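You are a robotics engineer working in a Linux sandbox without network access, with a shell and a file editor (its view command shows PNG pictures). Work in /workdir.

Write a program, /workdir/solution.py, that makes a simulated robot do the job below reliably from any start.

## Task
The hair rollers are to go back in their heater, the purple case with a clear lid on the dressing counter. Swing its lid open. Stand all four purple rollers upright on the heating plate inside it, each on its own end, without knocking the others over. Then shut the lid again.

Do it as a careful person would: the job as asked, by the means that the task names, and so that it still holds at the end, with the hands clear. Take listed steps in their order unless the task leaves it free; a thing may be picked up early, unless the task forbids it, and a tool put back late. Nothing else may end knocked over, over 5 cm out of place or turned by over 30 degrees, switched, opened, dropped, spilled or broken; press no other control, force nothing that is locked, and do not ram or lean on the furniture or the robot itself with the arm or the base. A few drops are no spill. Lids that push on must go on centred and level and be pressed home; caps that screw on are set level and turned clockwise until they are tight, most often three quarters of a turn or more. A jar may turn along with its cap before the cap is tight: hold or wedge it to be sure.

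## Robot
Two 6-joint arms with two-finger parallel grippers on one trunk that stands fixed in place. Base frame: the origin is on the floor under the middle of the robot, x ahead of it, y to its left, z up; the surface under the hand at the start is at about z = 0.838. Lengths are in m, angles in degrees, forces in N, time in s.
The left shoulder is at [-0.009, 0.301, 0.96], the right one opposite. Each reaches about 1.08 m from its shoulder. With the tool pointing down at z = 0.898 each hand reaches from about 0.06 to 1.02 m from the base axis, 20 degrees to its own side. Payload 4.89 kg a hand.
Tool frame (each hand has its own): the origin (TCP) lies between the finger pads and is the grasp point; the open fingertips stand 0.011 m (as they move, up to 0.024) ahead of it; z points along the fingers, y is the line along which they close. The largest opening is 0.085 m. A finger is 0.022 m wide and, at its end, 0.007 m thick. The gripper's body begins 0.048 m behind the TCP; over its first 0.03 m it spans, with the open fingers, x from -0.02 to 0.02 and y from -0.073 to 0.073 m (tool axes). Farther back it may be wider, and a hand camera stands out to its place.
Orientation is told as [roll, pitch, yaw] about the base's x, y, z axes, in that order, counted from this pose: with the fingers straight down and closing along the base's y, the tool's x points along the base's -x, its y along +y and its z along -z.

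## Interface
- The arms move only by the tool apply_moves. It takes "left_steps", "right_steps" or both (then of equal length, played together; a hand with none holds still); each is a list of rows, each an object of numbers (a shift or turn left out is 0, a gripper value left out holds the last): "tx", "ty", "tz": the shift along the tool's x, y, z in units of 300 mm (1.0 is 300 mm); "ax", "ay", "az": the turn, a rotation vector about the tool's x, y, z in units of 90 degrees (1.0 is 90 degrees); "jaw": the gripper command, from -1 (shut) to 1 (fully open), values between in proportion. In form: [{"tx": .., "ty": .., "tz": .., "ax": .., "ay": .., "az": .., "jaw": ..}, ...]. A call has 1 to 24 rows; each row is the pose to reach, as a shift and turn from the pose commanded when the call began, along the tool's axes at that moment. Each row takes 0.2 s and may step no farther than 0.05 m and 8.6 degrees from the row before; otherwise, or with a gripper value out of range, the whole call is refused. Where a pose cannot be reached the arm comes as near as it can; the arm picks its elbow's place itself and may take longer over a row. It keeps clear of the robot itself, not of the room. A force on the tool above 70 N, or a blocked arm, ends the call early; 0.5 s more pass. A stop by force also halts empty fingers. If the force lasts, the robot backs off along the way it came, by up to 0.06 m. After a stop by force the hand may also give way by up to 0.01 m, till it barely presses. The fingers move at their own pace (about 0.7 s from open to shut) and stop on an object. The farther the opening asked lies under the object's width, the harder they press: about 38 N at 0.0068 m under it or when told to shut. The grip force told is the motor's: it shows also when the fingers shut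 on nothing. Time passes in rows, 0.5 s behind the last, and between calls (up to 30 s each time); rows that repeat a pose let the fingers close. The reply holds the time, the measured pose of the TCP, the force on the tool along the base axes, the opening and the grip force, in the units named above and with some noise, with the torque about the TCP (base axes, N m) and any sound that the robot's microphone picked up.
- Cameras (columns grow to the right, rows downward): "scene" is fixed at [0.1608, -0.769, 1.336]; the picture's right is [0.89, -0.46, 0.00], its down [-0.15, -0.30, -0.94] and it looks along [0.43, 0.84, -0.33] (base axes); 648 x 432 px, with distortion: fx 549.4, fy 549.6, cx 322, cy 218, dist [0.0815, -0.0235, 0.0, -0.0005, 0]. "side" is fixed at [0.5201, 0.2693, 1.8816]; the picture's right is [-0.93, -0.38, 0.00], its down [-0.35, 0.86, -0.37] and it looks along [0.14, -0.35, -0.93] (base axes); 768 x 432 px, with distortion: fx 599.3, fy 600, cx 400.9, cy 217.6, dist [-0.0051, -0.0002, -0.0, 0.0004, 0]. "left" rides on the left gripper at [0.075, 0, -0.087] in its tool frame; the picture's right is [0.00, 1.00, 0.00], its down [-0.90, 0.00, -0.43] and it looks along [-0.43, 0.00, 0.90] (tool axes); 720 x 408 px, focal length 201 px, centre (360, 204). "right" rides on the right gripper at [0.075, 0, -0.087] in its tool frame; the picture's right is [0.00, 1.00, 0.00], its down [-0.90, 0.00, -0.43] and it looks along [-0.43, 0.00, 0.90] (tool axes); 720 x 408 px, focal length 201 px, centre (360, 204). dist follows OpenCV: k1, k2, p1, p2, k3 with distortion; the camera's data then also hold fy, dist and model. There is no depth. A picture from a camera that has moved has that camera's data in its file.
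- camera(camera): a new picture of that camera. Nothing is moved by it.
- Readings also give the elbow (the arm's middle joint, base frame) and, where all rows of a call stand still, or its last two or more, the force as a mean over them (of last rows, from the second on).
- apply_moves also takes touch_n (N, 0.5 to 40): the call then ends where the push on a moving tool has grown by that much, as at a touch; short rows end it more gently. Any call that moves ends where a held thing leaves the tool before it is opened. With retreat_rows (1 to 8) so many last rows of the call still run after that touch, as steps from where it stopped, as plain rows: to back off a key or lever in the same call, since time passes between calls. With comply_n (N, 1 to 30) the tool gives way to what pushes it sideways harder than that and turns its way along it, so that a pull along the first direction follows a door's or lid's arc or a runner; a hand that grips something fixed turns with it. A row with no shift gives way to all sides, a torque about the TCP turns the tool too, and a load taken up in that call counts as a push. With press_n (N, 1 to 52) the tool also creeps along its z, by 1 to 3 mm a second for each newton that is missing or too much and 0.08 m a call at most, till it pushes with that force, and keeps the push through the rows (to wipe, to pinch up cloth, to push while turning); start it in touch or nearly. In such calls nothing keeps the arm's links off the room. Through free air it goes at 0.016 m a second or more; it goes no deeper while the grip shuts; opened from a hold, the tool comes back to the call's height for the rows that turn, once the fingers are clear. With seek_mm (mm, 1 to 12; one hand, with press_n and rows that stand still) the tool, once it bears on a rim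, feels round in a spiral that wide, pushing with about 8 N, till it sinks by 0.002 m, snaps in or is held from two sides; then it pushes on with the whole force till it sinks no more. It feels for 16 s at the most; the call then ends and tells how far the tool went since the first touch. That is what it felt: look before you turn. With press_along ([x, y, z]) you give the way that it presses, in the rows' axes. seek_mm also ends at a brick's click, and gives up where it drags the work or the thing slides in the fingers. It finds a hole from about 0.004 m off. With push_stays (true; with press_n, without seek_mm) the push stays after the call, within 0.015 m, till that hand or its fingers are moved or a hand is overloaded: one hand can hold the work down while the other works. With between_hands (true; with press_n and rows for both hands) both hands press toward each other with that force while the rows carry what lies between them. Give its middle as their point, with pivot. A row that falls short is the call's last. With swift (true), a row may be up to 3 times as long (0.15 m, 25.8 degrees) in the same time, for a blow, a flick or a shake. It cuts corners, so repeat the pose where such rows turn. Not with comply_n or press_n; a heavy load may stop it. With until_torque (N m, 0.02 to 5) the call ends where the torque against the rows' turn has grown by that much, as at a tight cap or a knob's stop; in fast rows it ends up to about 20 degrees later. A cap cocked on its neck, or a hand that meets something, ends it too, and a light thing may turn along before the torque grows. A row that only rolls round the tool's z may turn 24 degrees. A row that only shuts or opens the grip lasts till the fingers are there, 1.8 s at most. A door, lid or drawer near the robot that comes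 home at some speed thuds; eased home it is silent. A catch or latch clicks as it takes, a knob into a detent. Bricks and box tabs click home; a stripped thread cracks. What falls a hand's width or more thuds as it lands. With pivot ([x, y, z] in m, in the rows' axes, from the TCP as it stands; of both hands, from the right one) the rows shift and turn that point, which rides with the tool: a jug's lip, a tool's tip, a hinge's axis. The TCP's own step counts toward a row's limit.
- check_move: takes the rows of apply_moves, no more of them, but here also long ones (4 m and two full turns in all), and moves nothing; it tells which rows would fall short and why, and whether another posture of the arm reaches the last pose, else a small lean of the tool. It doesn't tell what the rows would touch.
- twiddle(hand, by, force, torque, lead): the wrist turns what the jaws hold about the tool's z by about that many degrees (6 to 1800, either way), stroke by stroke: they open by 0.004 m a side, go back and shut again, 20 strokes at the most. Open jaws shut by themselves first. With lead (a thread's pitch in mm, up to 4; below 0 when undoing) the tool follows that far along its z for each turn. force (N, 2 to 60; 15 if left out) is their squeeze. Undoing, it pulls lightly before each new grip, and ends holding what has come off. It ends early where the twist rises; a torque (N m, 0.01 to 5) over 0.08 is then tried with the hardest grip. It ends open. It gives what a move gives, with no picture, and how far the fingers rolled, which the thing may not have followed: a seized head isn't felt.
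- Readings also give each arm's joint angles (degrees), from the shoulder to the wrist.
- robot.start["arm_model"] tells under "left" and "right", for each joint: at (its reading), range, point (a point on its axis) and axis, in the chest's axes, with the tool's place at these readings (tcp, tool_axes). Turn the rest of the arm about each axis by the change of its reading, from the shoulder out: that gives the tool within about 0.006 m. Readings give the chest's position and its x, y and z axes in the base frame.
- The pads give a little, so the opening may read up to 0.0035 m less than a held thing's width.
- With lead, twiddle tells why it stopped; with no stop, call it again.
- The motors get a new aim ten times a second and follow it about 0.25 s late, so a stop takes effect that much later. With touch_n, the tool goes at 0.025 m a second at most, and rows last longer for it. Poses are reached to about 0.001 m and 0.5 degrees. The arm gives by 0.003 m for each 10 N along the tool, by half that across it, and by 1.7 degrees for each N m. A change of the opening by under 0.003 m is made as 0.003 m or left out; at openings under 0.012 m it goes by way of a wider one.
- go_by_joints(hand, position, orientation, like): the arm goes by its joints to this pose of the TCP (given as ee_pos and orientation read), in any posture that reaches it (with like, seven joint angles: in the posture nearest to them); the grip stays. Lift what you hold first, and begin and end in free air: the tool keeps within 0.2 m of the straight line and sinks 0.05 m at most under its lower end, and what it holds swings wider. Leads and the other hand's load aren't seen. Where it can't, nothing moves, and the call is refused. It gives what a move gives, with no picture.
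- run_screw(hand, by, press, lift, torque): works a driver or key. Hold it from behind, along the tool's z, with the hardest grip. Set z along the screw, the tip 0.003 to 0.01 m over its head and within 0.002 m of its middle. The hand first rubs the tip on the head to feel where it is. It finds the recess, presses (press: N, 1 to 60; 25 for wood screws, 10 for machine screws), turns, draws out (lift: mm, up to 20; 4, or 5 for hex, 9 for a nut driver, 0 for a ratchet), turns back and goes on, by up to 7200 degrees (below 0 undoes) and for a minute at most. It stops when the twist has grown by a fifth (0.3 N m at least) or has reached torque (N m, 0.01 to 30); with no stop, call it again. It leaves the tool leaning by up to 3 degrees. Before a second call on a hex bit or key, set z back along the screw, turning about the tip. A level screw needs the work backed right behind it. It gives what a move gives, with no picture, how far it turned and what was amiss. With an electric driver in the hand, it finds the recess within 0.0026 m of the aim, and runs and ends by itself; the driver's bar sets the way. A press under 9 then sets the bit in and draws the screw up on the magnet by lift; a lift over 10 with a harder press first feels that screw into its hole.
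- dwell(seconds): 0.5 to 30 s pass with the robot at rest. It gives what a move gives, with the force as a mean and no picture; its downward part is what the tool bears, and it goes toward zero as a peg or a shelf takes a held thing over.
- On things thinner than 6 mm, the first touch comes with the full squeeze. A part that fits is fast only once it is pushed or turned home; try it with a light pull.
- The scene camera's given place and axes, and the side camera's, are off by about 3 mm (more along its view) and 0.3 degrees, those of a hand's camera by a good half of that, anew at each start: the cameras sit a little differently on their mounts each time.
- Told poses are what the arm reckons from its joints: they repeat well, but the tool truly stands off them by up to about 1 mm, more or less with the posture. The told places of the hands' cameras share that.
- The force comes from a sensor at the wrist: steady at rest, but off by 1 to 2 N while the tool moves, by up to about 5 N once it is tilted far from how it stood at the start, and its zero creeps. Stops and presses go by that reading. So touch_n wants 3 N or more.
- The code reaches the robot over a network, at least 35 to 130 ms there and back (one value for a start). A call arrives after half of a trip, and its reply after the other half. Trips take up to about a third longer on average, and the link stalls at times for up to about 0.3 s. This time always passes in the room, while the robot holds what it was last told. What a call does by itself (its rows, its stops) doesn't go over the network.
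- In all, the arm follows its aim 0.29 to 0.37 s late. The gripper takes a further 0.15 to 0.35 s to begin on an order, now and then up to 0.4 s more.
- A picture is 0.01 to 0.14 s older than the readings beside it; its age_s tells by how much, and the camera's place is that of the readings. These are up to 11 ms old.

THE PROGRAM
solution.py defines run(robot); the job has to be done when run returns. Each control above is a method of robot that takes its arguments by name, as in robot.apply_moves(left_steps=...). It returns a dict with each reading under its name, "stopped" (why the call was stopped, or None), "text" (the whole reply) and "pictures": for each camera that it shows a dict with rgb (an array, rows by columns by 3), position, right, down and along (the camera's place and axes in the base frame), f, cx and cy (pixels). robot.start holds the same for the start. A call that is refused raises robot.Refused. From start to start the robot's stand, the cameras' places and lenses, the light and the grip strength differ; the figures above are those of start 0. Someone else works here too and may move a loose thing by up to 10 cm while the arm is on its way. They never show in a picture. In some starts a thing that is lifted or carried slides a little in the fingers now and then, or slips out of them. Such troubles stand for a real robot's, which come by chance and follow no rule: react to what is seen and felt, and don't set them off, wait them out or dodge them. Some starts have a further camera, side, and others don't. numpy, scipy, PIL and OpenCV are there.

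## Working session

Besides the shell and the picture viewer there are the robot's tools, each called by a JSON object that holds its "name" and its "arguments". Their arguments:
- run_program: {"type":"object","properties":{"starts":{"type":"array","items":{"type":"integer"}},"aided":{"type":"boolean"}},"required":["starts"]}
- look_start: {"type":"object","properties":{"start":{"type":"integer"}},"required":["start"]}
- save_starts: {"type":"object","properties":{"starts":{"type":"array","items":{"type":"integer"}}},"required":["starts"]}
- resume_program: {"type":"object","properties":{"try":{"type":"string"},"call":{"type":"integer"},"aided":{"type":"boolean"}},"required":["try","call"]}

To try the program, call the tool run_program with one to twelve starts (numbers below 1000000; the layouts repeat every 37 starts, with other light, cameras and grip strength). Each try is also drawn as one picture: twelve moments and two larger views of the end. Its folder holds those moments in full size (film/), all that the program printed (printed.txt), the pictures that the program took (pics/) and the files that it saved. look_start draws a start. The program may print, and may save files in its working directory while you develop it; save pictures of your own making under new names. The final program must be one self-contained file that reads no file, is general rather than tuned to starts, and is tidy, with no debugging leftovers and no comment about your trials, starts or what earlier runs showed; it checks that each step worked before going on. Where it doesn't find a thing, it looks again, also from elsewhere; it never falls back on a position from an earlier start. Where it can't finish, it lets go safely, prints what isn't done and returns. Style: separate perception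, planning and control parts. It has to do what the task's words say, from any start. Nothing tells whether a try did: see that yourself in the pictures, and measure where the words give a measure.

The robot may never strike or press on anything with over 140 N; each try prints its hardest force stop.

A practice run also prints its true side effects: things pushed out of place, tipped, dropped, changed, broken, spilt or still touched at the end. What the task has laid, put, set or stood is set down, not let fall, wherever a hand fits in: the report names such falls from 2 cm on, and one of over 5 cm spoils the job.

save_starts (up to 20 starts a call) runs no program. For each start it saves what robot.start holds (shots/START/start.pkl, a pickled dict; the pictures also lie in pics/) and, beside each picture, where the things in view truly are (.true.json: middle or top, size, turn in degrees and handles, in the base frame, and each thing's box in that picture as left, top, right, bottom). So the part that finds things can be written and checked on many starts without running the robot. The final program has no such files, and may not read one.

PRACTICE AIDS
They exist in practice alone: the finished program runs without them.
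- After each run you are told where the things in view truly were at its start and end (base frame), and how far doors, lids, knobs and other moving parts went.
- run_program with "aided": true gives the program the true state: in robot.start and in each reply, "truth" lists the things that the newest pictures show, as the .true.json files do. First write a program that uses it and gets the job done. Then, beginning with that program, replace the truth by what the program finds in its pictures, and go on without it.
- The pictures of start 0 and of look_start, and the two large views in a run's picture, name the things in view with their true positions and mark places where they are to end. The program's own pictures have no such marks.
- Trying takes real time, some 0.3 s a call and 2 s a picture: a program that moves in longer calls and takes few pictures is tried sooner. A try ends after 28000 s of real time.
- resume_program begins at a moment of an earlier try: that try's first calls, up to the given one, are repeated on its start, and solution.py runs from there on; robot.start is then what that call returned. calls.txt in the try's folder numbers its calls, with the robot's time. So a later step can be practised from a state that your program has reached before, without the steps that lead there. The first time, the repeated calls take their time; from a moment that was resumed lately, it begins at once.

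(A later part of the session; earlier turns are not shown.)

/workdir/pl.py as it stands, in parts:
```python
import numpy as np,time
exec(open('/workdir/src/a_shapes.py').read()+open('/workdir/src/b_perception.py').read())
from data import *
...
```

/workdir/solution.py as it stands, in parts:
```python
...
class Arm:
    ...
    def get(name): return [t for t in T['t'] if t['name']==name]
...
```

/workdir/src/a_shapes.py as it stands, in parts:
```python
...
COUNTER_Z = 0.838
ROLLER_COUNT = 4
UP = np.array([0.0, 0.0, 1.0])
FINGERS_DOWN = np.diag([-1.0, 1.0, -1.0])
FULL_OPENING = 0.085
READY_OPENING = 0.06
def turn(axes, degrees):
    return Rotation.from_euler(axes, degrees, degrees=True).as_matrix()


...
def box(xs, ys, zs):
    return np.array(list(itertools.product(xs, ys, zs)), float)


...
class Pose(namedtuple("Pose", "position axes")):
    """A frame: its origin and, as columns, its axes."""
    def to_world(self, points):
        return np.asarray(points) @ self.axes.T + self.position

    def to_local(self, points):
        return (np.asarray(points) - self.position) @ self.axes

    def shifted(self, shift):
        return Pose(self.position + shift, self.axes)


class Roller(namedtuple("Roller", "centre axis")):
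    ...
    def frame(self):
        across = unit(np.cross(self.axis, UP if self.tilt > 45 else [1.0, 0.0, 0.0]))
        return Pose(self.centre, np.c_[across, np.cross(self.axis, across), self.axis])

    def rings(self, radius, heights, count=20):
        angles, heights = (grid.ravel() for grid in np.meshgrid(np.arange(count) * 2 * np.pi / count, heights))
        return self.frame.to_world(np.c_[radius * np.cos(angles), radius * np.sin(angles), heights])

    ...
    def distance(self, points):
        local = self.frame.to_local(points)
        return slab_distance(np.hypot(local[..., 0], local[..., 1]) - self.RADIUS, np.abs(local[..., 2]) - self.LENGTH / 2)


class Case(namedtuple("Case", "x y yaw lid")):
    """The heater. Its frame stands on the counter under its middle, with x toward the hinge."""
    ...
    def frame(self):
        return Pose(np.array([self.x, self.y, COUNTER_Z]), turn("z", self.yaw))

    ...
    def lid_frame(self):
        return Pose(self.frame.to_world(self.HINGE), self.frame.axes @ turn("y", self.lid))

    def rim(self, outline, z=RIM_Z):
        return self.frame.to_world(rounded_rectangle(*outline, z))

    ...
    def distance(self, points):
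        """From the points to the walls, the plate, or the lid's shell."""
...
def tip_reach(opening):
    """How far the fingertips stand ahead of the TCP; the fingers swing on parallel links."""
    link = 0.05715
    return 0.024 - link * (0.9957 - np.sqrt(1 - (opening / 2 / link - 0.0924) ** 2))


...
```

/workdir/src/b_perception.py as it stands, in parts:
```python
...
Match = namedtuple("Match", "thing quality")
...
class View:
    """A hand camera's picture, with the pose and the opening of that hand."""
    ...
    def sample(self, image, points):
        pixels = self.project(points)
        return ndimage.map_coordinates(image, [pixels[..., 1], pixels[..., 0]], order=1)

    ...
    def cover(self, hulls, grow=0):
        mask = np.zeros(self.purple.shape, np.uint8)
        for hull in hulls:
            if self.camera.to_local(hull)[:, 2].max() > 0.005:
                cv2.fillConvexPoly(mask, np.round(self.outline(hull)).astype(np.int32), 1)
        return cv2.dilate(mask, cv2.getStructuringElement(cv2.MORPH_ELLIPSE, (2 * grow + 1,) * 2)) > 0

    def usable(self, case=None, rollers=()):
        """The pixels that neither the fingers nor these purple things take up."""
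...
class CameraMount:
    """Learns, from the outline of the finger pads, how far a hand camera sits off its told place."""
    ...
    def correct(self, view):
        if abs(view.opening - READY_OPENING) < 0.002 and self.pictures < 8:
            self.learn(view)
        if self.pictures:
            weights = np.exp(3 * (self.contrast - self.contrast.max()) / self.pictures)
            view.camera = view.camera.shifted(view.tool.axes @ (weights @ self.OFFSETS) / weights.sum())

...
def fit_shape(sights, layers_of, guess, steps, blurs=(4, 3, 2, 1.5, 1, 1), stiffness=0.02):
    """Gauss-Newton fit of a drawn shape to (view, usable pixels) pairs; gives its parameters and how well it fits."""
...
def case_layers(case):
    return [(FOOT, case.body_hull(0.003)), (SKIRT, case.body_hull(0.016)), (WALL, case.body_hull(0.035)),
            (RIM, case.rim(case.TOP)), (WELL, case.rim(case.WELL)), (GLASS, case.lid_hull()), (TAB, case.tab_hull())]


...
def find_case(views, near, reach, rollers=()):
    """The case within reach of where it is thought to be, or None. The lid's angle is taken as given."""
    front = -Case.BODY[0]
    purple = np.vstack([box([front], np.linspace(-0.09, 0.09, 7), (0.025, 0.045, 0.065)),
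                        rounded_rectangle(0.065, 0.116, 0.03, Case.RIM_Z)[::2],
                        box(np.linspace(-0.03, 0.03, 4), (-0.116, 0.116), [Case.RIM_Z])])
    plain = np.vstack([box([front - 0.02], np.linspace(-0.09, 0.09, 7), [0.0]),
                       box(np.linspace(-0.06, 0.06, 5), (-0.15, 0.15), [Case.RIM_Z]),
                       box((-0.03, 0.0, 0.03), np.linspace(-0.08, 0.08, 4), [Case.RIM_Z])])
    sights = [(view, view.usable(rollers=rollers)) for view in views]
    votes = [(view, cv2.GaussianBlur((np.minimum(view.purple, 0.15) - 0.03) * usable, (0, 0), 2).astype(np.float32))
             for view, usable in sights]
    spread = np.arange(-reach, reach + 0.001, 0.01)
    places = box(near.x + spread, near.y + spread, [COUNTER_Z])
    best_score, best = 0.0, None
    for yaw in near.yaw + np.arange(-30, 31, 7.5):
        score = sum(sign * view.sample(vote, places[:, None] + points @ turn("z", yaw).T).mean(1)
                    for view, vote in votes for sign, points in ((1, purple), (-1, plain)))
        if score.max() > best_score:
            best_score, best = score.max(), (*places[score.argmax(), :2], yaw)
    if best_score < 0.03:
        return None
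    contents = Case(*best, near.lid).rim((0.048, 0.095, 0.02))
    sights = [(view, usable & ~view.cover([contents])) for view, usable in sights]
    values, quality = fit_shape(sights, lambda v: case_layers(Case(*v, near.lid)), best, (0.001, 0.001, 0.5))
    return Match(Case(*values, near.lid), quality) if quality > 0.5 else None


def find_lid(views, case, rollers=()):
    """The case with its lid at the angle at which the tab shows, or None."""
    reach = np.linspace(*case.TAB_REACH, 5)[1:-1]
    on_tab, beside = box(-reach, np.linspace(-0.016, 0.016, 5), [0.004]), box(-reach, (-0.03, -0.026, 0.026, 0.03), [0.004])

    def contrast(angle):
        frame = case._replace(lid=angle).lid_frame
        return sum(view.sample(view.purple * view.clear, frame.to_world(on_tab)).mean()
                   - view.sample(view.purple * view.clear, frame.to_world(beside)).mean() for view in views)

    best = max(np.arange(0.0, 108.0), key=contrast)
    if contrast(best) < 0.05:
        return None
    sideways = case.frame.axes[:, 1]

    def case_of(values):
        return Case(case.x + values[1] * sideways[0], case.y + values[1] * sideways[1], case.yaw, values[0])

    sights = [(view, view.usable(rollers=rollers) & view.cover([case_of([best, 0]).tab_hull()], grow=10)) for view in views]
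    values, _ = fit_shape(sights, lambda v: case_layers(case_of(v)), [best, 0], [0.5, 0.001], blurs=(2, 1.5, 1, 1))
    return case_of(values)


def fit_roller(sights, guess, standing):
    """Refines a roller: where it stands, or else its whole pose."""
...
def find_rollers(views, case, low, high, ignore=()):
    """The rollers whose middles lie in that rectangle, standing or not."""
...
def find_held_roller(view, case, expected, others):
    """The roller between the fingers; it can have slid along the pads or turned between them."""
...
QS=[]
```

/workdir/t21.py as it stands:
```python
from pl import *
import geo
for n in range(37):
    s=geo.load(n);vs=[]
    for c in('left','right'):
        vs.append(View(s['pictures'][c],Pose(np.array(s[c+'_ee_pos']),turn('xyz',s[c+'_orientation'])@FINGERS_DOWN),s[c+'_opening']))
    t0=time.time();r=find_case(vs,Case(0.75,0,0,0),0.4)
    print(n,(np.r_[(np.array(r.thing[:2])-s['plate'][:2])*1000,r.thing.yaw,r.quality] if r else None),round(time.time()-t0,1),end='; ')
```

View /workdir/v/c.png

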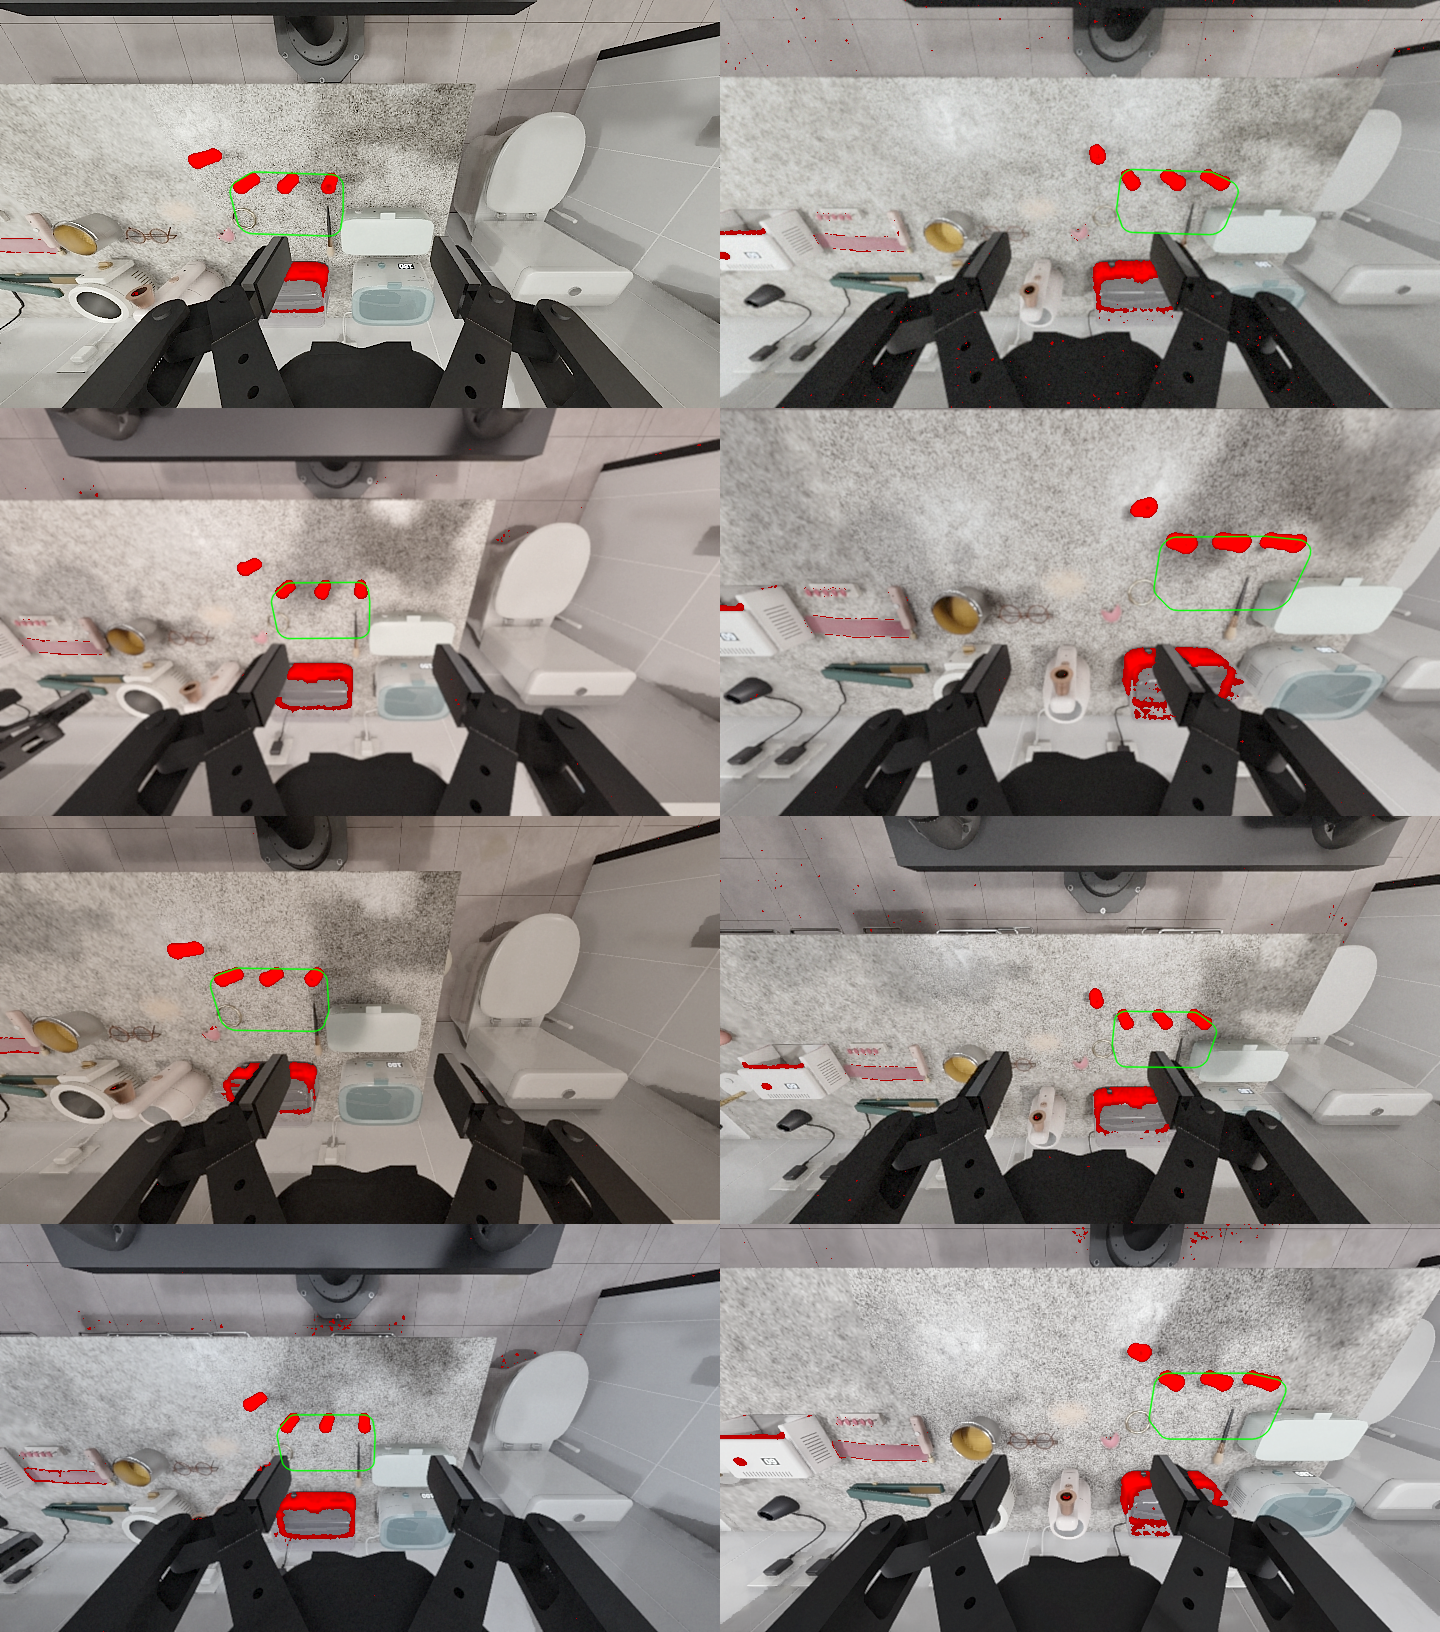

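```bash
cd /workdir; python3 - <<'E'
s=open('src/b_perception.py').read()
a=s.index("    sights = [(view, view.usable(rollers=rollers)) for view in views]\n    votes");b=s.index("def find_lid")
s=s[:a]+'''    sights = [(view, view.usable(rollers=rollers)) for view in views]
    votes = [(view, cv2.GaussianBlur((np.minimum(view.purple, 0.1) - 0.04) * usable, (0, 0), 2)) for view, usable in sights]
    spread, yaws = np.arange(-reach, reach + 0.001, 0.01), near.yaw + np.arange(-30, 31, 7.5)
    places = box(near.x + spread, near.y + spread, [COUNTER_Z])
    scores = np.array([sum(weight * view.sample(vote, places[:, None] + points @ turn("z", yaw).T).mean(1)
                           for view, vote in votes for weight, points in ((1, purple), (-0.5, plain))) for yaw in yaws])
    for _ in range(3):
        turned, place = np.unravel_index(scores.argmax(), scores.shape)
        if scores[turned, place] < 0.015:
            break
        guess = Case(*places[place, :2], yaws[turned], near.lid)
        contents = guess.rim((0.048, 0.095, 0.02))
        values, quality = fit_shape([(view, usable & ~view.cover([contents])) for view, usable in sights],
                                    lambda v: case_layers(Case(*v, near.lid)), guess[:3], (0.001, 0.001, 0.5))
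        if quality > 0.6:
            return Match(Case(*values, near.lid), quality)
        scores[:, np.linalg.norm(places - places[place], axis=1) < 0.06] = 0
    return None


'''+s[b:]
open('src/b_perception.py','w').write(s)
E
python3 t21.py; echo; python3 t12.py 2>/dev/null | grep -v "^L-"
cat > src/c_planning.py <<'E'
# =====================================================================================================
# Planning: where the hand goes; nothing here touches the robot
# =====================================================================================================

OPEN_ANGLE = 100.0
CARRY_PITCH = 20.0
CARRY_HEIGHT = 0.175
RELEASE_OPENING = 0.044
SLOTS = ((0.024, -0.063), (0.024, 0.021), (-0.024, -0.021), (-0.024, 0.063))

Grasp = namedtuple("Grasp", "pose opening")


def tool_axes(pitch, yaw):
    """Fingers down and leaning by pitch toward the heading yaw; the camera is on the side they lean away from."""
    return turn("yz", [-pitch, yaw]) @ FINGERS_DOWN


def beside_case(case, local, pitch):
    return Pose(case.frame.to_world(local), tool_axes(pitch, case.yaw))


def parking_pose(name):
    side = 1 if name == "left" else -1
    return Pose(np.array([0.42, side * 0.48, COUNTER_Z + 0.38]), tool_axes(0, 0))


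def case_viewpoint(case, sideways):
    """Looks into the case from outside the lid's sweep."""
    return beside_case(case, (-0.065, sideways, 0.225), 15)


def tab_grip(case):
    """The pads pinch the tab's side edges. The hand hardly turns with the lid: the tab pivots between the pads."""
    share = case.lid / OPEN_ANGLE
    axes = tool_axes(45 - 9.5 * share, case.yaw)
    pinch = case.lid_frame.to_world([-0.150 - 0.001 * share ** 2, 0, 0.004 + 0.0025 * share])
    return Pose(pinch - axes @ [-0.005, 0, 0.0218], axes)


def tab_standoff(case, sideways=0.0):
    away = np.array([-0.065, sideways, np.interp(case.lid, (0, OPEN_ANGLE), (0.06, 0.02))])
    return tab_grip(case).shifted(case.frame.axes @ away)


def lid_swing(case, angle):
    steps = int(abs(angle - case.lid) / 4) + 1
    return [tab_grip(case._replace(lid=lid)) for lid in np.linspace(case.lid, angle, steps + 1)[1:]]


def hand_points(opening):
    """Points all over the fingers, the gripper's body and its camera, in the tool frame."""
    tip, half = tip_reach(opening), opening / 2
    finger = np.vstack([box(np.linspace(-0.011, 0.011, 4), (half, half + 0.007), np.linspace(tip, tip - 0.0375, 5)),
                        box((-0.007, 0.007), [half + 0.014], (tip - 0.015, tip - 0.026)),
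                        box((-0.014, 0, 0.014), (half + 0.01, half + 0.024), (tip - 0.04, tip - 0.05)),
                        box((-0.02, 0, 0.02), np.linspace(0, 0.05 + 0.55 * half, 6), (-0.05, -0.075))])
    body = box(np.linspace(-0.05, 0.038, 6), np.linspace(-0.038, 0.038, 5), (-0.087, -0.12, -0.16))
    camera = box(np.linspace(0.05, 0.097, 4), np.linspace(-0.03, 0.03, 5), (-0.087, -0.117))
    return np.vstack([finger, finger * [1, -1, 1], body, camera])


def clearance(pose, opening, things):
    """The least distance from the hand to these things, at that pose and on the way down to it."""
    points = pose.to_world(hand_points(opening))
    points = np.vstack([points + height * UP for height in (0, 0.015, 0.03, 0.05)])
    return min((thing.distance(points).min() for thing in things), default=1.0)


def grip_on(roller, axes, depth):
    """Takes the roller near its upper end, which is the one that its axis points to."""
    return Pose(roller.centre + 0.012 * roller.axis - depth * axes[:, 2], axes)


def standing_grasps(roller, case, others):
    """Ways to take a standing roller from above, the best first."""
    rated = []
    for yaw, opening in itertools.product(range(-90, 91, 15), (READY_OPENING, RELEASE_OPENING)):
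        pose = grip_on(roller, tool_axes(CARRY_PITCH, case.yaw + yaw), 0.008)
        room = clearance(pose, opening, [case, *others])
        if room > 0.001:
            rated.append((min(room, 0.012) + 0.2 * opening - abs(yaw) * 2e-5, Grasp(pose, opening)))
    return [grasp for _, grasp in sorted(rated, key=lambda pair: -pair[0])]


def setting_pose(held, spot, yaw):
    """The hand's pose at which the roller that it holds (given in the tool frame) stands on the spot."""
    axes = tool_axes(np.degrees(np.arctan2(-held.axis[0], -held.axis[2])), yaw)
    return Pose(spot + Roller.LENGTH / 2 * UP - axes @ held.centre, axes)


def choose_slot(case, held, inside):
    """Where on the plate the held roller goes: the next place of a zigzag, else wherever there is most room."""
    def room(slot):
        spot = case.frame.to_world([*slot, case.PLATE_Z])
        body = Roller.standing(*spot).rings(Roller.RADIUS, (-0.015, 0, 0.015, 0.03))
        return min(clearance(setting_pose(held, spot, case.yaw), RELEASE_OPENING, [case, *inside]),
                   *(thing.distance(body).min() for thing in [case, *inside]))

    slot = next((slot for slot in SLOTS if room(slot) > 0.008), None)
    if slot is None:
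        slot = max(itertools.product((0.032, 0.024, 0, -0.024, -0.032), np.arange(-0.07, 0.071, 0.01)), key=room)
    return case.frame.to_world([*slot, case.PLATE_Z]) if room(slot) > 0.002 else None


def counter_lookouts(case):
    """Pairs of poses from which the counter is searched, the likeliest places first."""
    places = [(-0.27, 0), (-0.14, 0), (-0.4, 0), (-0.27, -0.28), (-0.27, 0.2), (-0.14, -0.2), (-0.14, 0.2)]
    return [[beside_case(case._replace(yaw=0), (x, y + sideways, 0.27), 0) for sideways in (-0.06, 0.06)] for x, y in places]


E
cat > src/d_control.py <<'E'
# =====================================================================================================
# Control: moving a hand and taking its pictures
# =====================================================================================================

class Trouble(Exception):
    """A step did not work out; the job looks again and goes on from what it sees."""


def line(start, goal, step, step_angle=7.0):
    rotation = Rotation.from_matrix(start.axes.T @ goal.axes).as_rotvec()
    count = int(max(np.linalg.norm(goal.position - start.position) / step,
                    np.degrees(np.linalg.norm(rotation)) / step_angle)) + 1
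    return [Pose(start.position + share * (goal.position - start.position),
                 start.axes @ Rotation.from_rotvec(share * rotation).as_matrix())
            for share in np.arange(1, count + 1) / count]


class Hand:
    MOST_ROWS = 24

    def __init__(self, robot, name, readings):
        self.robot, self.name, self.readings = robot, name, readings
        self.mount = CameraMount()

    @property
    def pose(self):
        return Pose(np.array(self.readings[self.name + "_ee_pos"]),
                    turn("xyz", self.readings[self.name + "_orientation"]) @ FINGERS_DOWN)

    @property
    def opening(self):
        return self.readings[self.name + "_opening"]

    def distance_to(self, goal):
        return np.linalg.norm(goal.position - self.pose.position)

    def view_of(self, reply):
        view = View(reply["pictures"][self.name], self.pose, self.opening)
        self.mount.correct(view)
        return view

    def look(self):
        return self.view_of(self.robot.camera(camera=self.name))

    def send(self, rows, **options):
        self.readings.update(self.robot.apply_moves(**{self.name + "_steps": rows}, **options))
        return self.readings["stopped"]

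    def play(self, poses, opening=None, **options):
        """Goes through the poses; tells why it stopped early, if it did."""
        for first in range(0, len(poses), self.MOST_ROWS):
            here, rows = self.pose, []
            for pose in poses[first:first + self.MOST_ROWS]:
                shift = here.to_local(pose.position) / 0.3
                rotation = Rotation.from_matrix(here.axes.T @ pose.axes).as_rotvec(degrees=True) / 90
                rows.append(dict(zip(("tx", "ty", "tz", "ax", "ay", "az"), map(float, [*shift, *rotation]))))
            if opening is not None:
                rows[0]["jaw"] = self.jaw(opening)
            if self.send(rows, **options):
                return self.readings["stopped"]
        return None

    def follow(self, poses, opening=None):
        stopped = self.play(poses, opening)
        if stopped or self.distance_to(poses[-1]) > 0.008:
            raise Trouble(f"the {self.name} hand did not get where it should ({stopped or 'out of reach'})")

    def move(self, *goals, opening=None, step=0.035):
        """Straight from goal to goal, through free air."""
        self.follow([pose for start, goal in zip((self.pose, *goals), goals) for pose in line(start, goal, step)], opening)

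    def travel(self, goal, opening=None):
        """Up, across and down, so as to pass over what stands on the counter."""
        corners = [pose.shifted(max(COUNTER_Z + CARRY_HEIGHT - pose.position[2], 0) * UP) for pose in (self.pose, goal)]
        if self.distance_to(corners[0]) > 0.002:
            self.move(corners[0], step=0.025)
        self.move(corners[1], goal, opening=opening)

    def feel_toward(self, goal, force=4.0, step=0.005):
        """Goes slowly toward the goal; tells whether something stopped it. A touch has to repeat to count."""
        last = None
        for _ in range(6):
            if not self.play(line(self.pose, goal, step), touch_n=force) or self.distance_to(goal) < 0.001:
                return False
            if last is not None and self.distance_to(last) < 0.002:
                break
            last = self.pose
        return True

    def press_down(self, force):
        self.send([{}] * 10, press_n=force, press_along=[float(part) for part in -self.pose.axes[2]])

    @staticmethod
    def jaw(opening):
        return float(2 * opening / FULL_OPENING - 1)

    def set_opening(self, opening):
        self.send([{"jaw": self.jaw(opening)}])

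    def holds(self, width):
        return abs(self.opening - width) < 0.004 and self.readings[self.name + "_finger_force"] > 5


E
cat > src/e_job.py <<'E'
# =====================================================================================================
# The job
# =====================================================================================================

def carried(rollers, source, target):
    """The rollers after the frame that they ride on has gone from source to target."""
    return [Roller(target.to_world(source.to_local(roller.centre)), target.axes @ source.axes.T @ roller.axis)
            for roller in rollers]


WORLD = Pose(np.zeros(3), np.eye(3))


class Job:
    MOST_ROUNDS = 30

    def __init__(self, robot):
        readings = dict(robot.start)
        self.robot = robot
        self.hands = {name: Hand(robot, name, readings) for name in ("left", "right")}
        self.hand = None
        self.case = None
        self.inside = []
        self.held = None
        self.origin = None
        self.done = False

    def run(self):
        for _ in range(self.MOST_ROUNDS):
            try:
                self.next_step()
            except Trouble as trouble:
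                print("Looking again:", trouble)
                self.back_off()
            if self.done:
                break
        self.hand.travel(parking_pose(self.hand.name))
        print("Done." if self.done else "Not done.")

    def next_step(self):
        if self.held:
            return self.put_in_case()
        self.inspect_case()
        if sum(roller.tilt < 1 for roller in self.inside) == ROLLER_COUNT:
            return self.shut_lid()
        if self.case.lid < OPEN_ANGLE - 10:
            return self.swing_lid(OPEN_ANGLE)
        rollers = self.search_counter()
        standing = [roller for roller in rollers if roller.tilt < 1]
        if not standing:
            raise Trouble("no standing roller")
        self.pick(min(standing, key=lambda roller: np.linalg.norm(roller.centre - self.case.frame.position)), rollers)

    def back_off(self):
        if self.held and not self.hand.holds(2 * Roller.RADIUS):
            self.held = None

    def use_hand(self, name):
        if self.hand is not self.hands[name]:
            other = self.hands["left" if name == "right" else "right"]
            other.travel(parking_pose(other.name), READY_OPENING)
            self.hand = self.hands[name]

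    def look_from(self, pose):
        self.hand.travel(pose, None if self.held else READY_OPENING)
        return self.hand.look()

    def search_case(self):
        anywhere = Case(0.75, 0.0, 0.0, self.case.lid if self.case else 0.0)
        if self.hand is None:
            match = find_case([hand.view_of(self.robot.start) for hand in self.hands.values()], anywhere, 0.4)
            if match:
                return match.thing
            self.use_hand("right")
        for y in (0.0, -0.25, 0.2):
            match = find_case([self.look_from(Pose(np.array([0.55, y, COUNTER_Z + 0.33]), tool_axes(20, 0)))], anywhere, 0.4)
            if match:
                return match.thing
        raise Trouble("the case is not to be seen")

    def inspect_case(self):
        """Finds the case and the rollers in it afresh."""
        if self.case is None:
            self.case = self.search_case()
        if self.hand is None:
            self.use_hand("left" if self.case.y > 0 else "right")
        for _ in range(3):
            views = [self.look_from(case_viewpoint(self.case, sideways)) for sideways in (0.045, -0.045)]
            match = find_case(views, self.case, 0.13)
            case = match.thing if match else self.search_case()
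            moved, self.case = np.hypot(case.x - self.case.x, case.y - self.case.y), case
            if match and moved < 0.02:
                break
        else:
            raise Trouble("the case is not seen well")
        if case.lid > OPEN_ANGLE - 10:
            corners = case.rim(case.BODY)
            self.inside = [roller for roller in find_rollers(views, case, corners.min(0), corners.max(0)) if case.holds(roller)]

    def measure_lid(self):
        views = []
        for sideways in (0.06, -0.06) if self.case.lid > 45 else (0.0,):
            self.hand.move(tab_standoff(self.case, sideways), opening=READY_OPENING)
            views.append(self.hand.look())
        seen = find_lid(views, self.case, self.inside)
        if seen is None:
            raise Trouble("the lid's tab is not to be seen")
        self.case = self.case._replace(lid=seen.lid if seen.lid > 3 else 0.0)

    def swing_lid(self, angle):
        hand = self.hand
        self.measure_lid()
        hand.move(tab_standoff(self.case))
        blocked = hand.feel_toward(tab_grip(self.case))
        if not blocked:
            hand.set_opening(0)
        if blocked or not hand.holds(Case.TAB_WIDTH):
            hand.set_opening(READY_OPENING)
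            hand.move(tab_standoff(self.case))
            raise Trouble("the tab was missed")
        hand.follow(lid_swing(self.case, angle))
        self.case = self.case._replace(lid=angle)
        hand.set_opening(READY_OPENING)
        hand.move(tab_standoff(self.case), step=0.02)
        self.measure_lid()

    def shut_lid(self):
        hand = self.hand
        self.swing_lid(0.5)
        above = beside_case(self.case, (-0.03, 0, 0.2), CARRY_PITCH)
        hand.travel(above, 0.0)
        hand.feel_toward(above.shifted(-0.07 * UP))
        print('TOUCH', self.case.frame.to_local(hand.pose.position))
        hand.press_down(8)
        print('PRESS', self.case.frame.to_local(hand.pose.position))
        hand.move(above)
        self.inspect_case()
        self.done = True

    def search_counter(self):
        for poses in counter_lookouts(self.case):
            views = [self.look_from(pose) for pose in poses]
            middle = views[0].camera.position / 2 + views[1].camera.position / 2
            rollers = find_rollers(views, self.case, middle - [0.15, 0.3, 0], middle + [0.22, 0.3, 0], self.inside)
            rollers = [roller for roller in rollers if not self.case.holds(roller)]
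            if rollers:
                return rollers
        raise Trouble("no more rollers are to be seen")

    def pick(self, roller, rollers):
        hand = self.hand
        others = [other for other in rollers if other is not roller] + self.inside
        grasps = standing_grasps(roller, self.case, others)
        if not grasps:
            raise Trouble("there is no room to take the roller")
        pose, opening = grasps[0]
        for height in (0.06, 0.0):
            if height:
                hand.travel(pose.shifted(height * UP), opening)
            elif hand.feel_toward(pose):
                raise Trouble("something is in the fingers' way")
            view = hand.look()
            seen = fit_roller([(view, view.usable(self.case, others))], roller, standing=True)
            if seen.quality < 0.6 or np.linalg.norm(seen.thing.centre - roller.centre) > 0.006:
                raise Trouble("the roller is no longer where it was")
            if height:
                pose, roller = pose.shifted(seen.thing.centre - roller.centre), seen.thing
        hand.set_opening(0)
        if not hand.holds(2 * Roller.RADIUS):
            hand.set_opening(opening)
            raise Trouble("the roller was missed")
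        held, = carried([roller], hand.pose, WORLD)
        self.held, self.origin = Roller(held.centre * [1, 0, 1], held.axis), hand.pose
        hand.travel(hand.pose.shifted(0.125 * UP))
        self.check_held(hand.look(), others)

    def check_held(self, view, others):
        expected, = carried([self.held], WORLD, view.tool)
        seen = find_held_roller(view, self.case, expected, others)
        return seen

    def put_in_case(self):
        hand = self.hand
        view = self.look_from(beside_case(self.case, (-0.06, 0, 0.19), CARRY_PITCH))
        match = find_case([view], self.case, 0.13, carried([self.held], WORLD, view.tool) + self.inside)
        if match is None:
            raise Trouble("the case is not seen well")
        self.inside, self.case = carried(self.inside, self.case.frame, match.thing.frame), match.thing
        self.check_held(view, self.inside)
        spot = choose_slot(self.case, self.held, self.inside)
        if spot is None:
            raise Trouble("there is no room on the plate")
        pose = setting_pose(self.held, spot, self.case.yaw)
        hand.travel(pose.shifted(0.025 * UP))
        touched = hand.feel_toward(pose.shifted(-0.015 * UP), 3.5, 0.003)
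        print('SET', touched, np.round((hand.pose.position - pose.position) * 1000, 1))
        hand.set_opening(RELEASE_OPENING)
        self.held = None
        hand.move(hand.pose.shifted(0.06 * UP), step=0.02)


def run(robot):
    Job(robot).run()
E
cat > src/z_dev.py <<'E'


# ---- development wrapper (never part of the final program)
import pickle as _pickle, time as _time, traceback as _tb, sys as _sys
_LOG=[];_F=open('trace.txt','w')
def _say(*a): print(*a,file=_F,flush=True)
def _short(x):
    if isinstance(x,Match): return f'{_short(x.thing)} q={x.quality:.2f}'
    if isinstance(x,Case): return 'Case(%.4f %.4f %.1f %.1f)'%tuple(x)
    if isinstance(x,Roller): return f'R({np.round(x.centre,4).tolist()} t={x.tilt:.0f}'+(f' {np.round(x.axis,2).tolist()})' if x.tilt>0.1 else ')')
    if isinstance(x,list): return '['+', '.join(map(_short,x))+']'
    return str(x)
def _truth(t):
    if not isinstance(t,list): return ''
    return 'TRUE '+' '.join((f"R{x['centre']}t{x['tilt']}"+(f"y{x['yaw']}" if x['tilt'] else '')) if x['name']=='heated roller' else f"C{x['centre'][:2]}y{x['yaw']+90:.0f}" if x['name']=='heated roller set' else f"L{x['now']}" for x in t if x['name'] in('heated roller','heated roller set','heated roller set lid'))
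class _Spy:
    def __init__(s,r): s._r=r;s.start=r.start;s.Refused=r.Refused;s.last=r.start;s.n=0
    def __getattr__(s,name):
        f=getattr(s._r,name)
        def call(**k):
            who=[fr.name for fr in _tb.extract_stack()[:-1] if fr.name in Job.__dict__ and fr.name not in('run','next_step','look_from')]
            r=f(**k);s.n+=1
            if name=='camera':
                _LOG.append(('.'.join(who),k['camera'],r['pictures'][k['camera']],r.get('truth'),{a:b for a,b in s.last.items() if a not in('pictures','truth')}))
                _say(s.n,'pic',len(_LOG)-1,'.'.join(who),_truth(r.get('truth')))
            elif name=='check_move': _say(s.n,'check',r['text'][:300])
            else:
                s.last=r;h='left' if 'left_steps' in k or k.get('hand')=='left' else 'right'
                _say(s.n,'  ',h[0],r['clock'],r[h+'_ee_pos'],r[h+'_orientation'],'F',r[h+'_force'],'op',r[h+'_opening'],r[h+'_finger_force'],{a:b for a,b in k.items() if 'steps' not in a and a!='press_along'} or '',(r['stopped'] or '')[:110],[l for l in r['text'].split('\n') if 'sound' in l.lower() or 'short' in l.lower()] or '')
            return r
        return call
def _wrap(name):
    f=globals()[name]
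    def g(*a,**k):
        t=_time.time();r=f(*a,**k)
        if name!='fit_roller' or _tb.extract_stack()[-2].name in Job.__dict__: _say('      ',name,_short(r),('exp '+_short(a[2])) if name=='find_held_roller' else '',('Q',np.round(QS,2).tolist()) if name=='find_rollers' and 'QS' in globals() else '','%.1fs'%(_time.time()-t))
        if name=='find_rollers' and 'QS' in globals(): QS.clear()
        return r
    globals()[name]=g
for _n in ['find_case','find_lid','find_rollers','fit_roller','find_held_roller']:
    if _n in globals(): _wrap(_n)
_print=print
def print(*a,**k):
    _print(*a,**k)
    if 'file' not in k: _print('>>>',*a,file=_F,flush=True)
_run=run
def run(robot):
    try: _run(_Spy(robot))
    finally:
        _pickle.dump(_LOG,open('log.pkl','wb'))
E
cat > build.sh <<'E'
#!/bin/sh
cd /workdir; cat src/a_shapes.py src/b_perception.py src/c_planning.py src/d_control.py src/e_job.py $@ > solution.py; python3 -m py_compile solution.py; wc -l solution.py
E
chmod +x build.sh; ./build.sh src/z_dev.py; df -h /workdir | tail -1; du -sh runs
```

```text
0 [ 2.66 -3.26  0.7   0.96] 0.9; 1 [1.61 0.14 1.15 0.95] 1.0; 2 [ 0.36 -1.5   0.18  0.94] 1.1; 3 [4.42 0.   0.43 0.94] 1.0; 4 [ 2.21 -2.23  1.03  0.96] 1.0; 5 [-0.28  3.4   1.68  0.92] 1.0; 6 [ 2.36 -2.08  0.61  0.96] 0.9; 7 [6.38 1.66 0.9  0.95] 0.9; 8 [ 1.9  -1.59  0.35  0.96] 0.9; 9 [ 1.57 -2.6   0.57  0.93] 0.9; 10 [ 1.05 -1.77  0.56  0.93] 0.9; 11 [1.56 1.17 0.48 0.95] 0.9; 12 [ 1.51 -1.85 -0.08  0.95] 0.9; 13 [ 1.65 -1.71  1.97  0.89] 0.9; 14 [ 2.44 -0.95  0.1   0.95] 0.9; 15 [ 1.82 -1.03 -0.01  0.9 ] 0.8; 16 [ 0.96 -1.7   0.27  0.94] 0.9; 17 [ 3.04 -3.04  0.66  0.96] 0.9; 18 [-3.51 -0.4   1.23  0.92] 0.9; 19 [ 5.99 -0.15 -0.38  0.91] 0.8; 20 [ 1.55 -0.02 -0.39  0.96] 0.8; 21 [ 1.45 -3.66 -0.44  0.9 ] 1.2; 22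 [4.29 1.54 0.89 0.96] 0.9; 23 [-1.24 -2.43  1.14  0.91] 0.9; 24 [-3.23  1.91  2.27  0.91] 1.0; 25 [2.35 0.13 1.22 0.95] 0.9; 26 [ 1.59 -2.07  1.75  0.91] 1.0; 27 [ 1.51 -0.72  0.86  0.94] 0.9; 28 [ 1.12 -1.76  0.47  0.97] 0.8; 29 [-0.1  -0.31  0.38  0.95] 0.8; 30 [ 0.4  -1.06  0.83  0.95] 0.7; 31 [ 0.56 -1.13 -0.04  0.96] 0.7; 32 [ 0.02 -2.44 -0.21  0.95] 0.7; 33 [-1.98 -2.81 -0.34  0.95] 0.8; 34 [ 2.38 -1.39 -0.91  0.88] 0.8; 35 [-1.41  0.31  1.27  0.9 ] 0.8; 36 [ 3.38 -2.34 -0.76  0.91] 0.8; 
survey mean [ 1.49 -0.55  0.52  0.92  0.13] sd [0.94 0.74 0.33 0.01 0.01] min [-0.27 -2.32 -0.03  0.91  0.11] max [3.09 0.58 1.23 0.93 0.14] nan 0
top mean [ 0.5  -0.53  0.03  0.83  0.18] sd [0.63 0.63 0.18 0.01 0.01] min [-0.44 -1.82 -0.31  0.82  0.16] max [1.79 0.29 0.24 0.85 0.2 ] nan 0
far mean [ 2.19 -0.79  0.83  0.9   0.16] sd [0.74 0.61 0.34 0.01 0.01] min [ 0.91 -2.06  0.39  0.89  0.15] max [3.59 0.03 1.49 0.91 0.17] nan 0
top+far mean [ 1.01 -0.59  0.22  0.87  0.3 ] sd [0.68 0.61 0.21 0.01 0.01] min [ 0.   -1.91 -0.16  0.86  0.27] max [2.5  0.1  0.49 0.88 0.32] nan 0
near mean [ 2.34 -1.13  1.16  0.88  0.21] sd [0.46 0.8  0.58 0.01 0.02] min [ 1.62 -2.71  0.14  0.87  0.17] max [3.15 0.19 1.91 0.89 0.23] nan 0
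well mean [-0.33 -0.21  0.28  0.91  0.27] sd [0.65 0.67 0.31 0.01 0.02] min [-1.64 -1.66 -0.27  0.88  0.21] max [1.03 0.59 0.79 0.92 0.3 ] nan 0
well4 mean [-0.7  -0.13  0.31  0.77  0.26] sd [0.6  0.7  0.3  0.03 0.02] min [-2.01 -1.28 -0.19  0.74  0.2 ] max [0.48 1.05 0.81 0.82 0.31] nan 0
carry mean [ 0.73 -1.18  0.23  0.7   0.83] sd [0.34 0.9  0.26 0.02 0.1 ] min [ 0.29 -2.53 -0.33  0.65  0.56] max [1.5  0.03 0.63 0.74 1.01] nan 0
932 solution.py
/dev/vda        252G  2.6G   79G   4% /
965M	runs
```

```bash
cd /workdir && ls && cat build.sh && wc -l src/*.py && cat src/a_shapes.py
```

```text
__pycache__
build.sh
crop.py
data.py
dev
geo.py
m.py
mont.py
pics
pl.py
runs
shots
showlog.py
solution.py
src
start0
t1.py
t10.py
t11.py
t12.py
t13.py
t14.py
t15.py
t16.py
t17.py
t18.py
t19.py
t2.py
t20.py
t21.py
t22.py
t3.py
t4.py
t5.py
t6.py
t7.py
t8.py
t9.py
tools_list.py
v
#!/bin/sh
cd /workdir; cat src/a_shapes.py src/b_perception.py src/c_planning.py src/d_control.py src/e_job.py $@ > solution.py; python3 -m py_compile solution.py; wc -l solution.py
  160 src/a_shapes.py
  305 src/b_perception.py
  111 src/c_planning.py
  103 src/d_control.py
  203 src/e_job.py
   50 src/z_dev.py
  932 total
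"""Put the four hair rollers back into their heater: open the lid, stand them on the plate, shut the lid.

Lengths are in metres and angles in degrees, in the robot's base frame unless a name says otherwise.
The file has five parts: shapes, perception, planning, control and the job itself.
"""
import itertools
from collections import namedtuple

import cv2
import numpy as np
from scipy import ndimage
from scipy.spatial.transform import Rotation

# =====================================================================================================
# Shapes: what the things and the hand look like
# =====================================================================================================

COUNTER_Z = 0.838
ROLLER_COUNT = 4
UP = np.array([0.0, 0.0, 1.0])
FINGERS_DOWN = np.diag([-1.0, 1.0, -1.0])
FULL_OPENING = 0.085
READY_OPENING = 0.06


def turn(axes, degrees):
    return Rotation.from_euler(axes, degrees, degrees=True).as_matrix()


def unit(vector):
    return vector / np.linalg.norm(vector)


def box(xs, ys, zs):
    return np.array(list(itertools.product(xs, ys, zs)), float)


def rounded_rectangle(half_x, half_y, radius, z):
    angles = np.radians(np.concatenate([start + np.linspace(0, 90, 7) for start in (0, 90, 180, 270)]))
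    centres = np.repeat([(1, 1), (-1, 1), (-1, -1), (1, -1)], 7, axis=0) * [half_x - radius, half_y - radius]
    return np.c_[centres + radius * np.c_[np.cos(angles), np.sin(angles)], np.full(len(angles), z)]


def slab_distance(*excesses):
    """Signed distance to a solid, from how far points lie beyond each of its mutually square bounds."""
    excesses = np.array(excesses)
    return np.linalg.norm(np.maximum(excesses, 0), axis=0) + np.minimum(excesses.max(0), 0)


class Pose(namedtuple("Pose", "position axes")):
    """A frame: its origin and, as columns, its axes."""

    def to_world(self, points):
        return np.asarray(points) @ self.axes.T + self.position

    def to_local(self, points):
        return (np.asarray(points) - self.position) @ self.axes

    def shifted(self, shift):
        return Pose(self.position + shift, self.axes)


class Roller(namedtuple("Roller", "centre axis")):
    RADIUS, LENGTH = 0.015, 0.064

    @classmethod
    def standing(cls, x, y, floor):
        return cls(np.array([x, y, floor + cls.LENGTH / 2]), UP)

    @property
    def tilt(self):
        return np.degrees(np.arccos(min(abs(self.axis[2]), 1.0)))

    @property
    def frame(self):
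        across = unit(np.cross(self.axis, UP if self.tilt > 45 else [1.0, 0.0, 0.0]))
        return Pose(self.centre, np.c_[across, np.cross(self.axis, across), self.axis])

    def rings(self, radius, heights, count=20):
        angles, heights = (grid.ravel() for grid in np.meshgrid(np.arange(count) * 2 * np.pi / count, heights))
        return self.frame.to_world(np.c_[radius * np.cos(angles), radius * np.sin(angles), heights])

    def hull(self, radius=RADIUS):
        return self.rings(radius, (-self.LENGTH / 2, self.LENGTH / 2))

    def distance(self, points):
        local = self.frame.to_local(points)
        return slab_distance(np.hypot(local[..., 0], local[..., 1]) - self.RADIUS, np.abs(local[..., 2]) - self.LENGTH / 2)


class Case(namedtuple("Case", "x y yaw lid")):
    """The heater. Its frame stands on the counter under its middle, with x toward the hinge."""

    BODY, TOP, WELL = (0.069, 0.124, 0.03), (0.0665, 0.1235, 0.03), (0.0617, 0.108, 0.03)
    PLATE_Z, RIM_Z, LID_HEIGHT = 0.035, 0.076, 0.05
    HINGE = np.array([0.072, 0.0, RIM_Z])
    TAB_REACH, TAB_WIDTH = (0.142, 0.157), 0.04

    @property
    def frame(self):
        return Pose(np.array([self.x, self.y, COUNTER_Z]), turn("z", self.yaw))

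    @property
    def lid_frame(self):
        return Pose(self.frame.to_world(self.HINGE), self.frame.axes @ turn("y", self.lid))

    def rim(self, outline, z=RIM_Z):
        return self.frame.to_world(rounded_rectangle(*outline, z))

    def body_hull(self, bottom=0.0):
        return np.vstack([self.rim(self.TOP), self.rim(self.BODY, self.RIM_Z - 0.006), self.rim(self.BODY, bottom)])

    def lid_hull(self):
        return self.lid_frame.to_world(np.vstack([rounded_rectangle(*self.BODY, z) - [self.HINGE[0], 0, 0]
                                                  for z in (0.0, self.LID_HEIGHT)]))

    def tab_hull(self):
        half = self.TAB_WIDTH / 2
        return self.lid_frame.to_world(box(np.negative(self.TAB_REACH), (-half, half), (0.002, 0.006)))

    def outside(self, outline, points):
        """How far the points lie outside that outline, seen from above (negative inside)."""
        half_x, half_y, radius = outline
        local = np.abs(self.frame.to_local(points))
        return slab_distance(local[..., 0] - half_x + radius, local[..., 1] - half_y + radius) - radius

    def distance(self, points):
        """From the points to the walls, the plate, or the lid's shell."""
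        height, beyond = points[..., 2] - COUNTER_Z, self.outside(self.BODY, points)
        walls = slab_distance(np.maximum(beyond, -self.outside(self.WELL, points)), height - self.RIM_Z)
        shut = self.frame.to_world(self.lid_frame.to_local(points) + self.HINGE)
        rise, beside = shut[..., 2] - COUNTER_Z - self.RIM_Z, self.outside(self.BODY, shut)
        skirt = slab_distance(np.abs(beside), np.abs(rise - self.LID_HEIGHT / 2) - self.LID_HEIGHT / 2)
        top = slab_distance(beside, np.abs(rise - self.LID_HEIGHT))
        return np.min([walls, slab_distance(beyond, height - self.PLATE_Z), skirt, top], axis=0)

    def holds(self, roller):
        return self.outside(self.BODY, roller.centre) < 0

    def floor_at(self, points):
        return COUNTER_Z + self.PLATE_Z * (self.outside(self.BODY, points) < 0)


def tip_reach(opening):
    """How far the fingertips stand ahead of the TCP; the fingers swing on parallel links."""
    link = 0.05715
    return 0.024 - link * (0.9957 - np.sqrt(1 - (opening / 2 / link - 0.0924) ** 2))


def finger_hulls(opening):
    """The parts of the gripper that its own camera sees, in the tool frame."""
    tip, half = tip_reach(opening), opening / 2
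    pad = np.vstack([box((-0.011, 0.011), (half, half + 0.008), (tip, tip - 0.038)),
                     box((-0.011, 0.011), (half + 0.015,), (tip - 0.018, tip - 0.038))])
    links = np.vstack([box((-0.012, 0.015), (half + 0.002, half + 0.024), (tip - 0.037,)),
                       box((-0.02, 0.02), (0.005 + 0.35 * half, 0.046 + 0.6 * half), (-0.062, -0.085))])
    palm = box((-0.03, 0.034), (-0.035, 0.035), (-0.062, -0.085))
    return [palm, pad, links, pad * [1, -1, 1], links * [1, -1, 1]]
```

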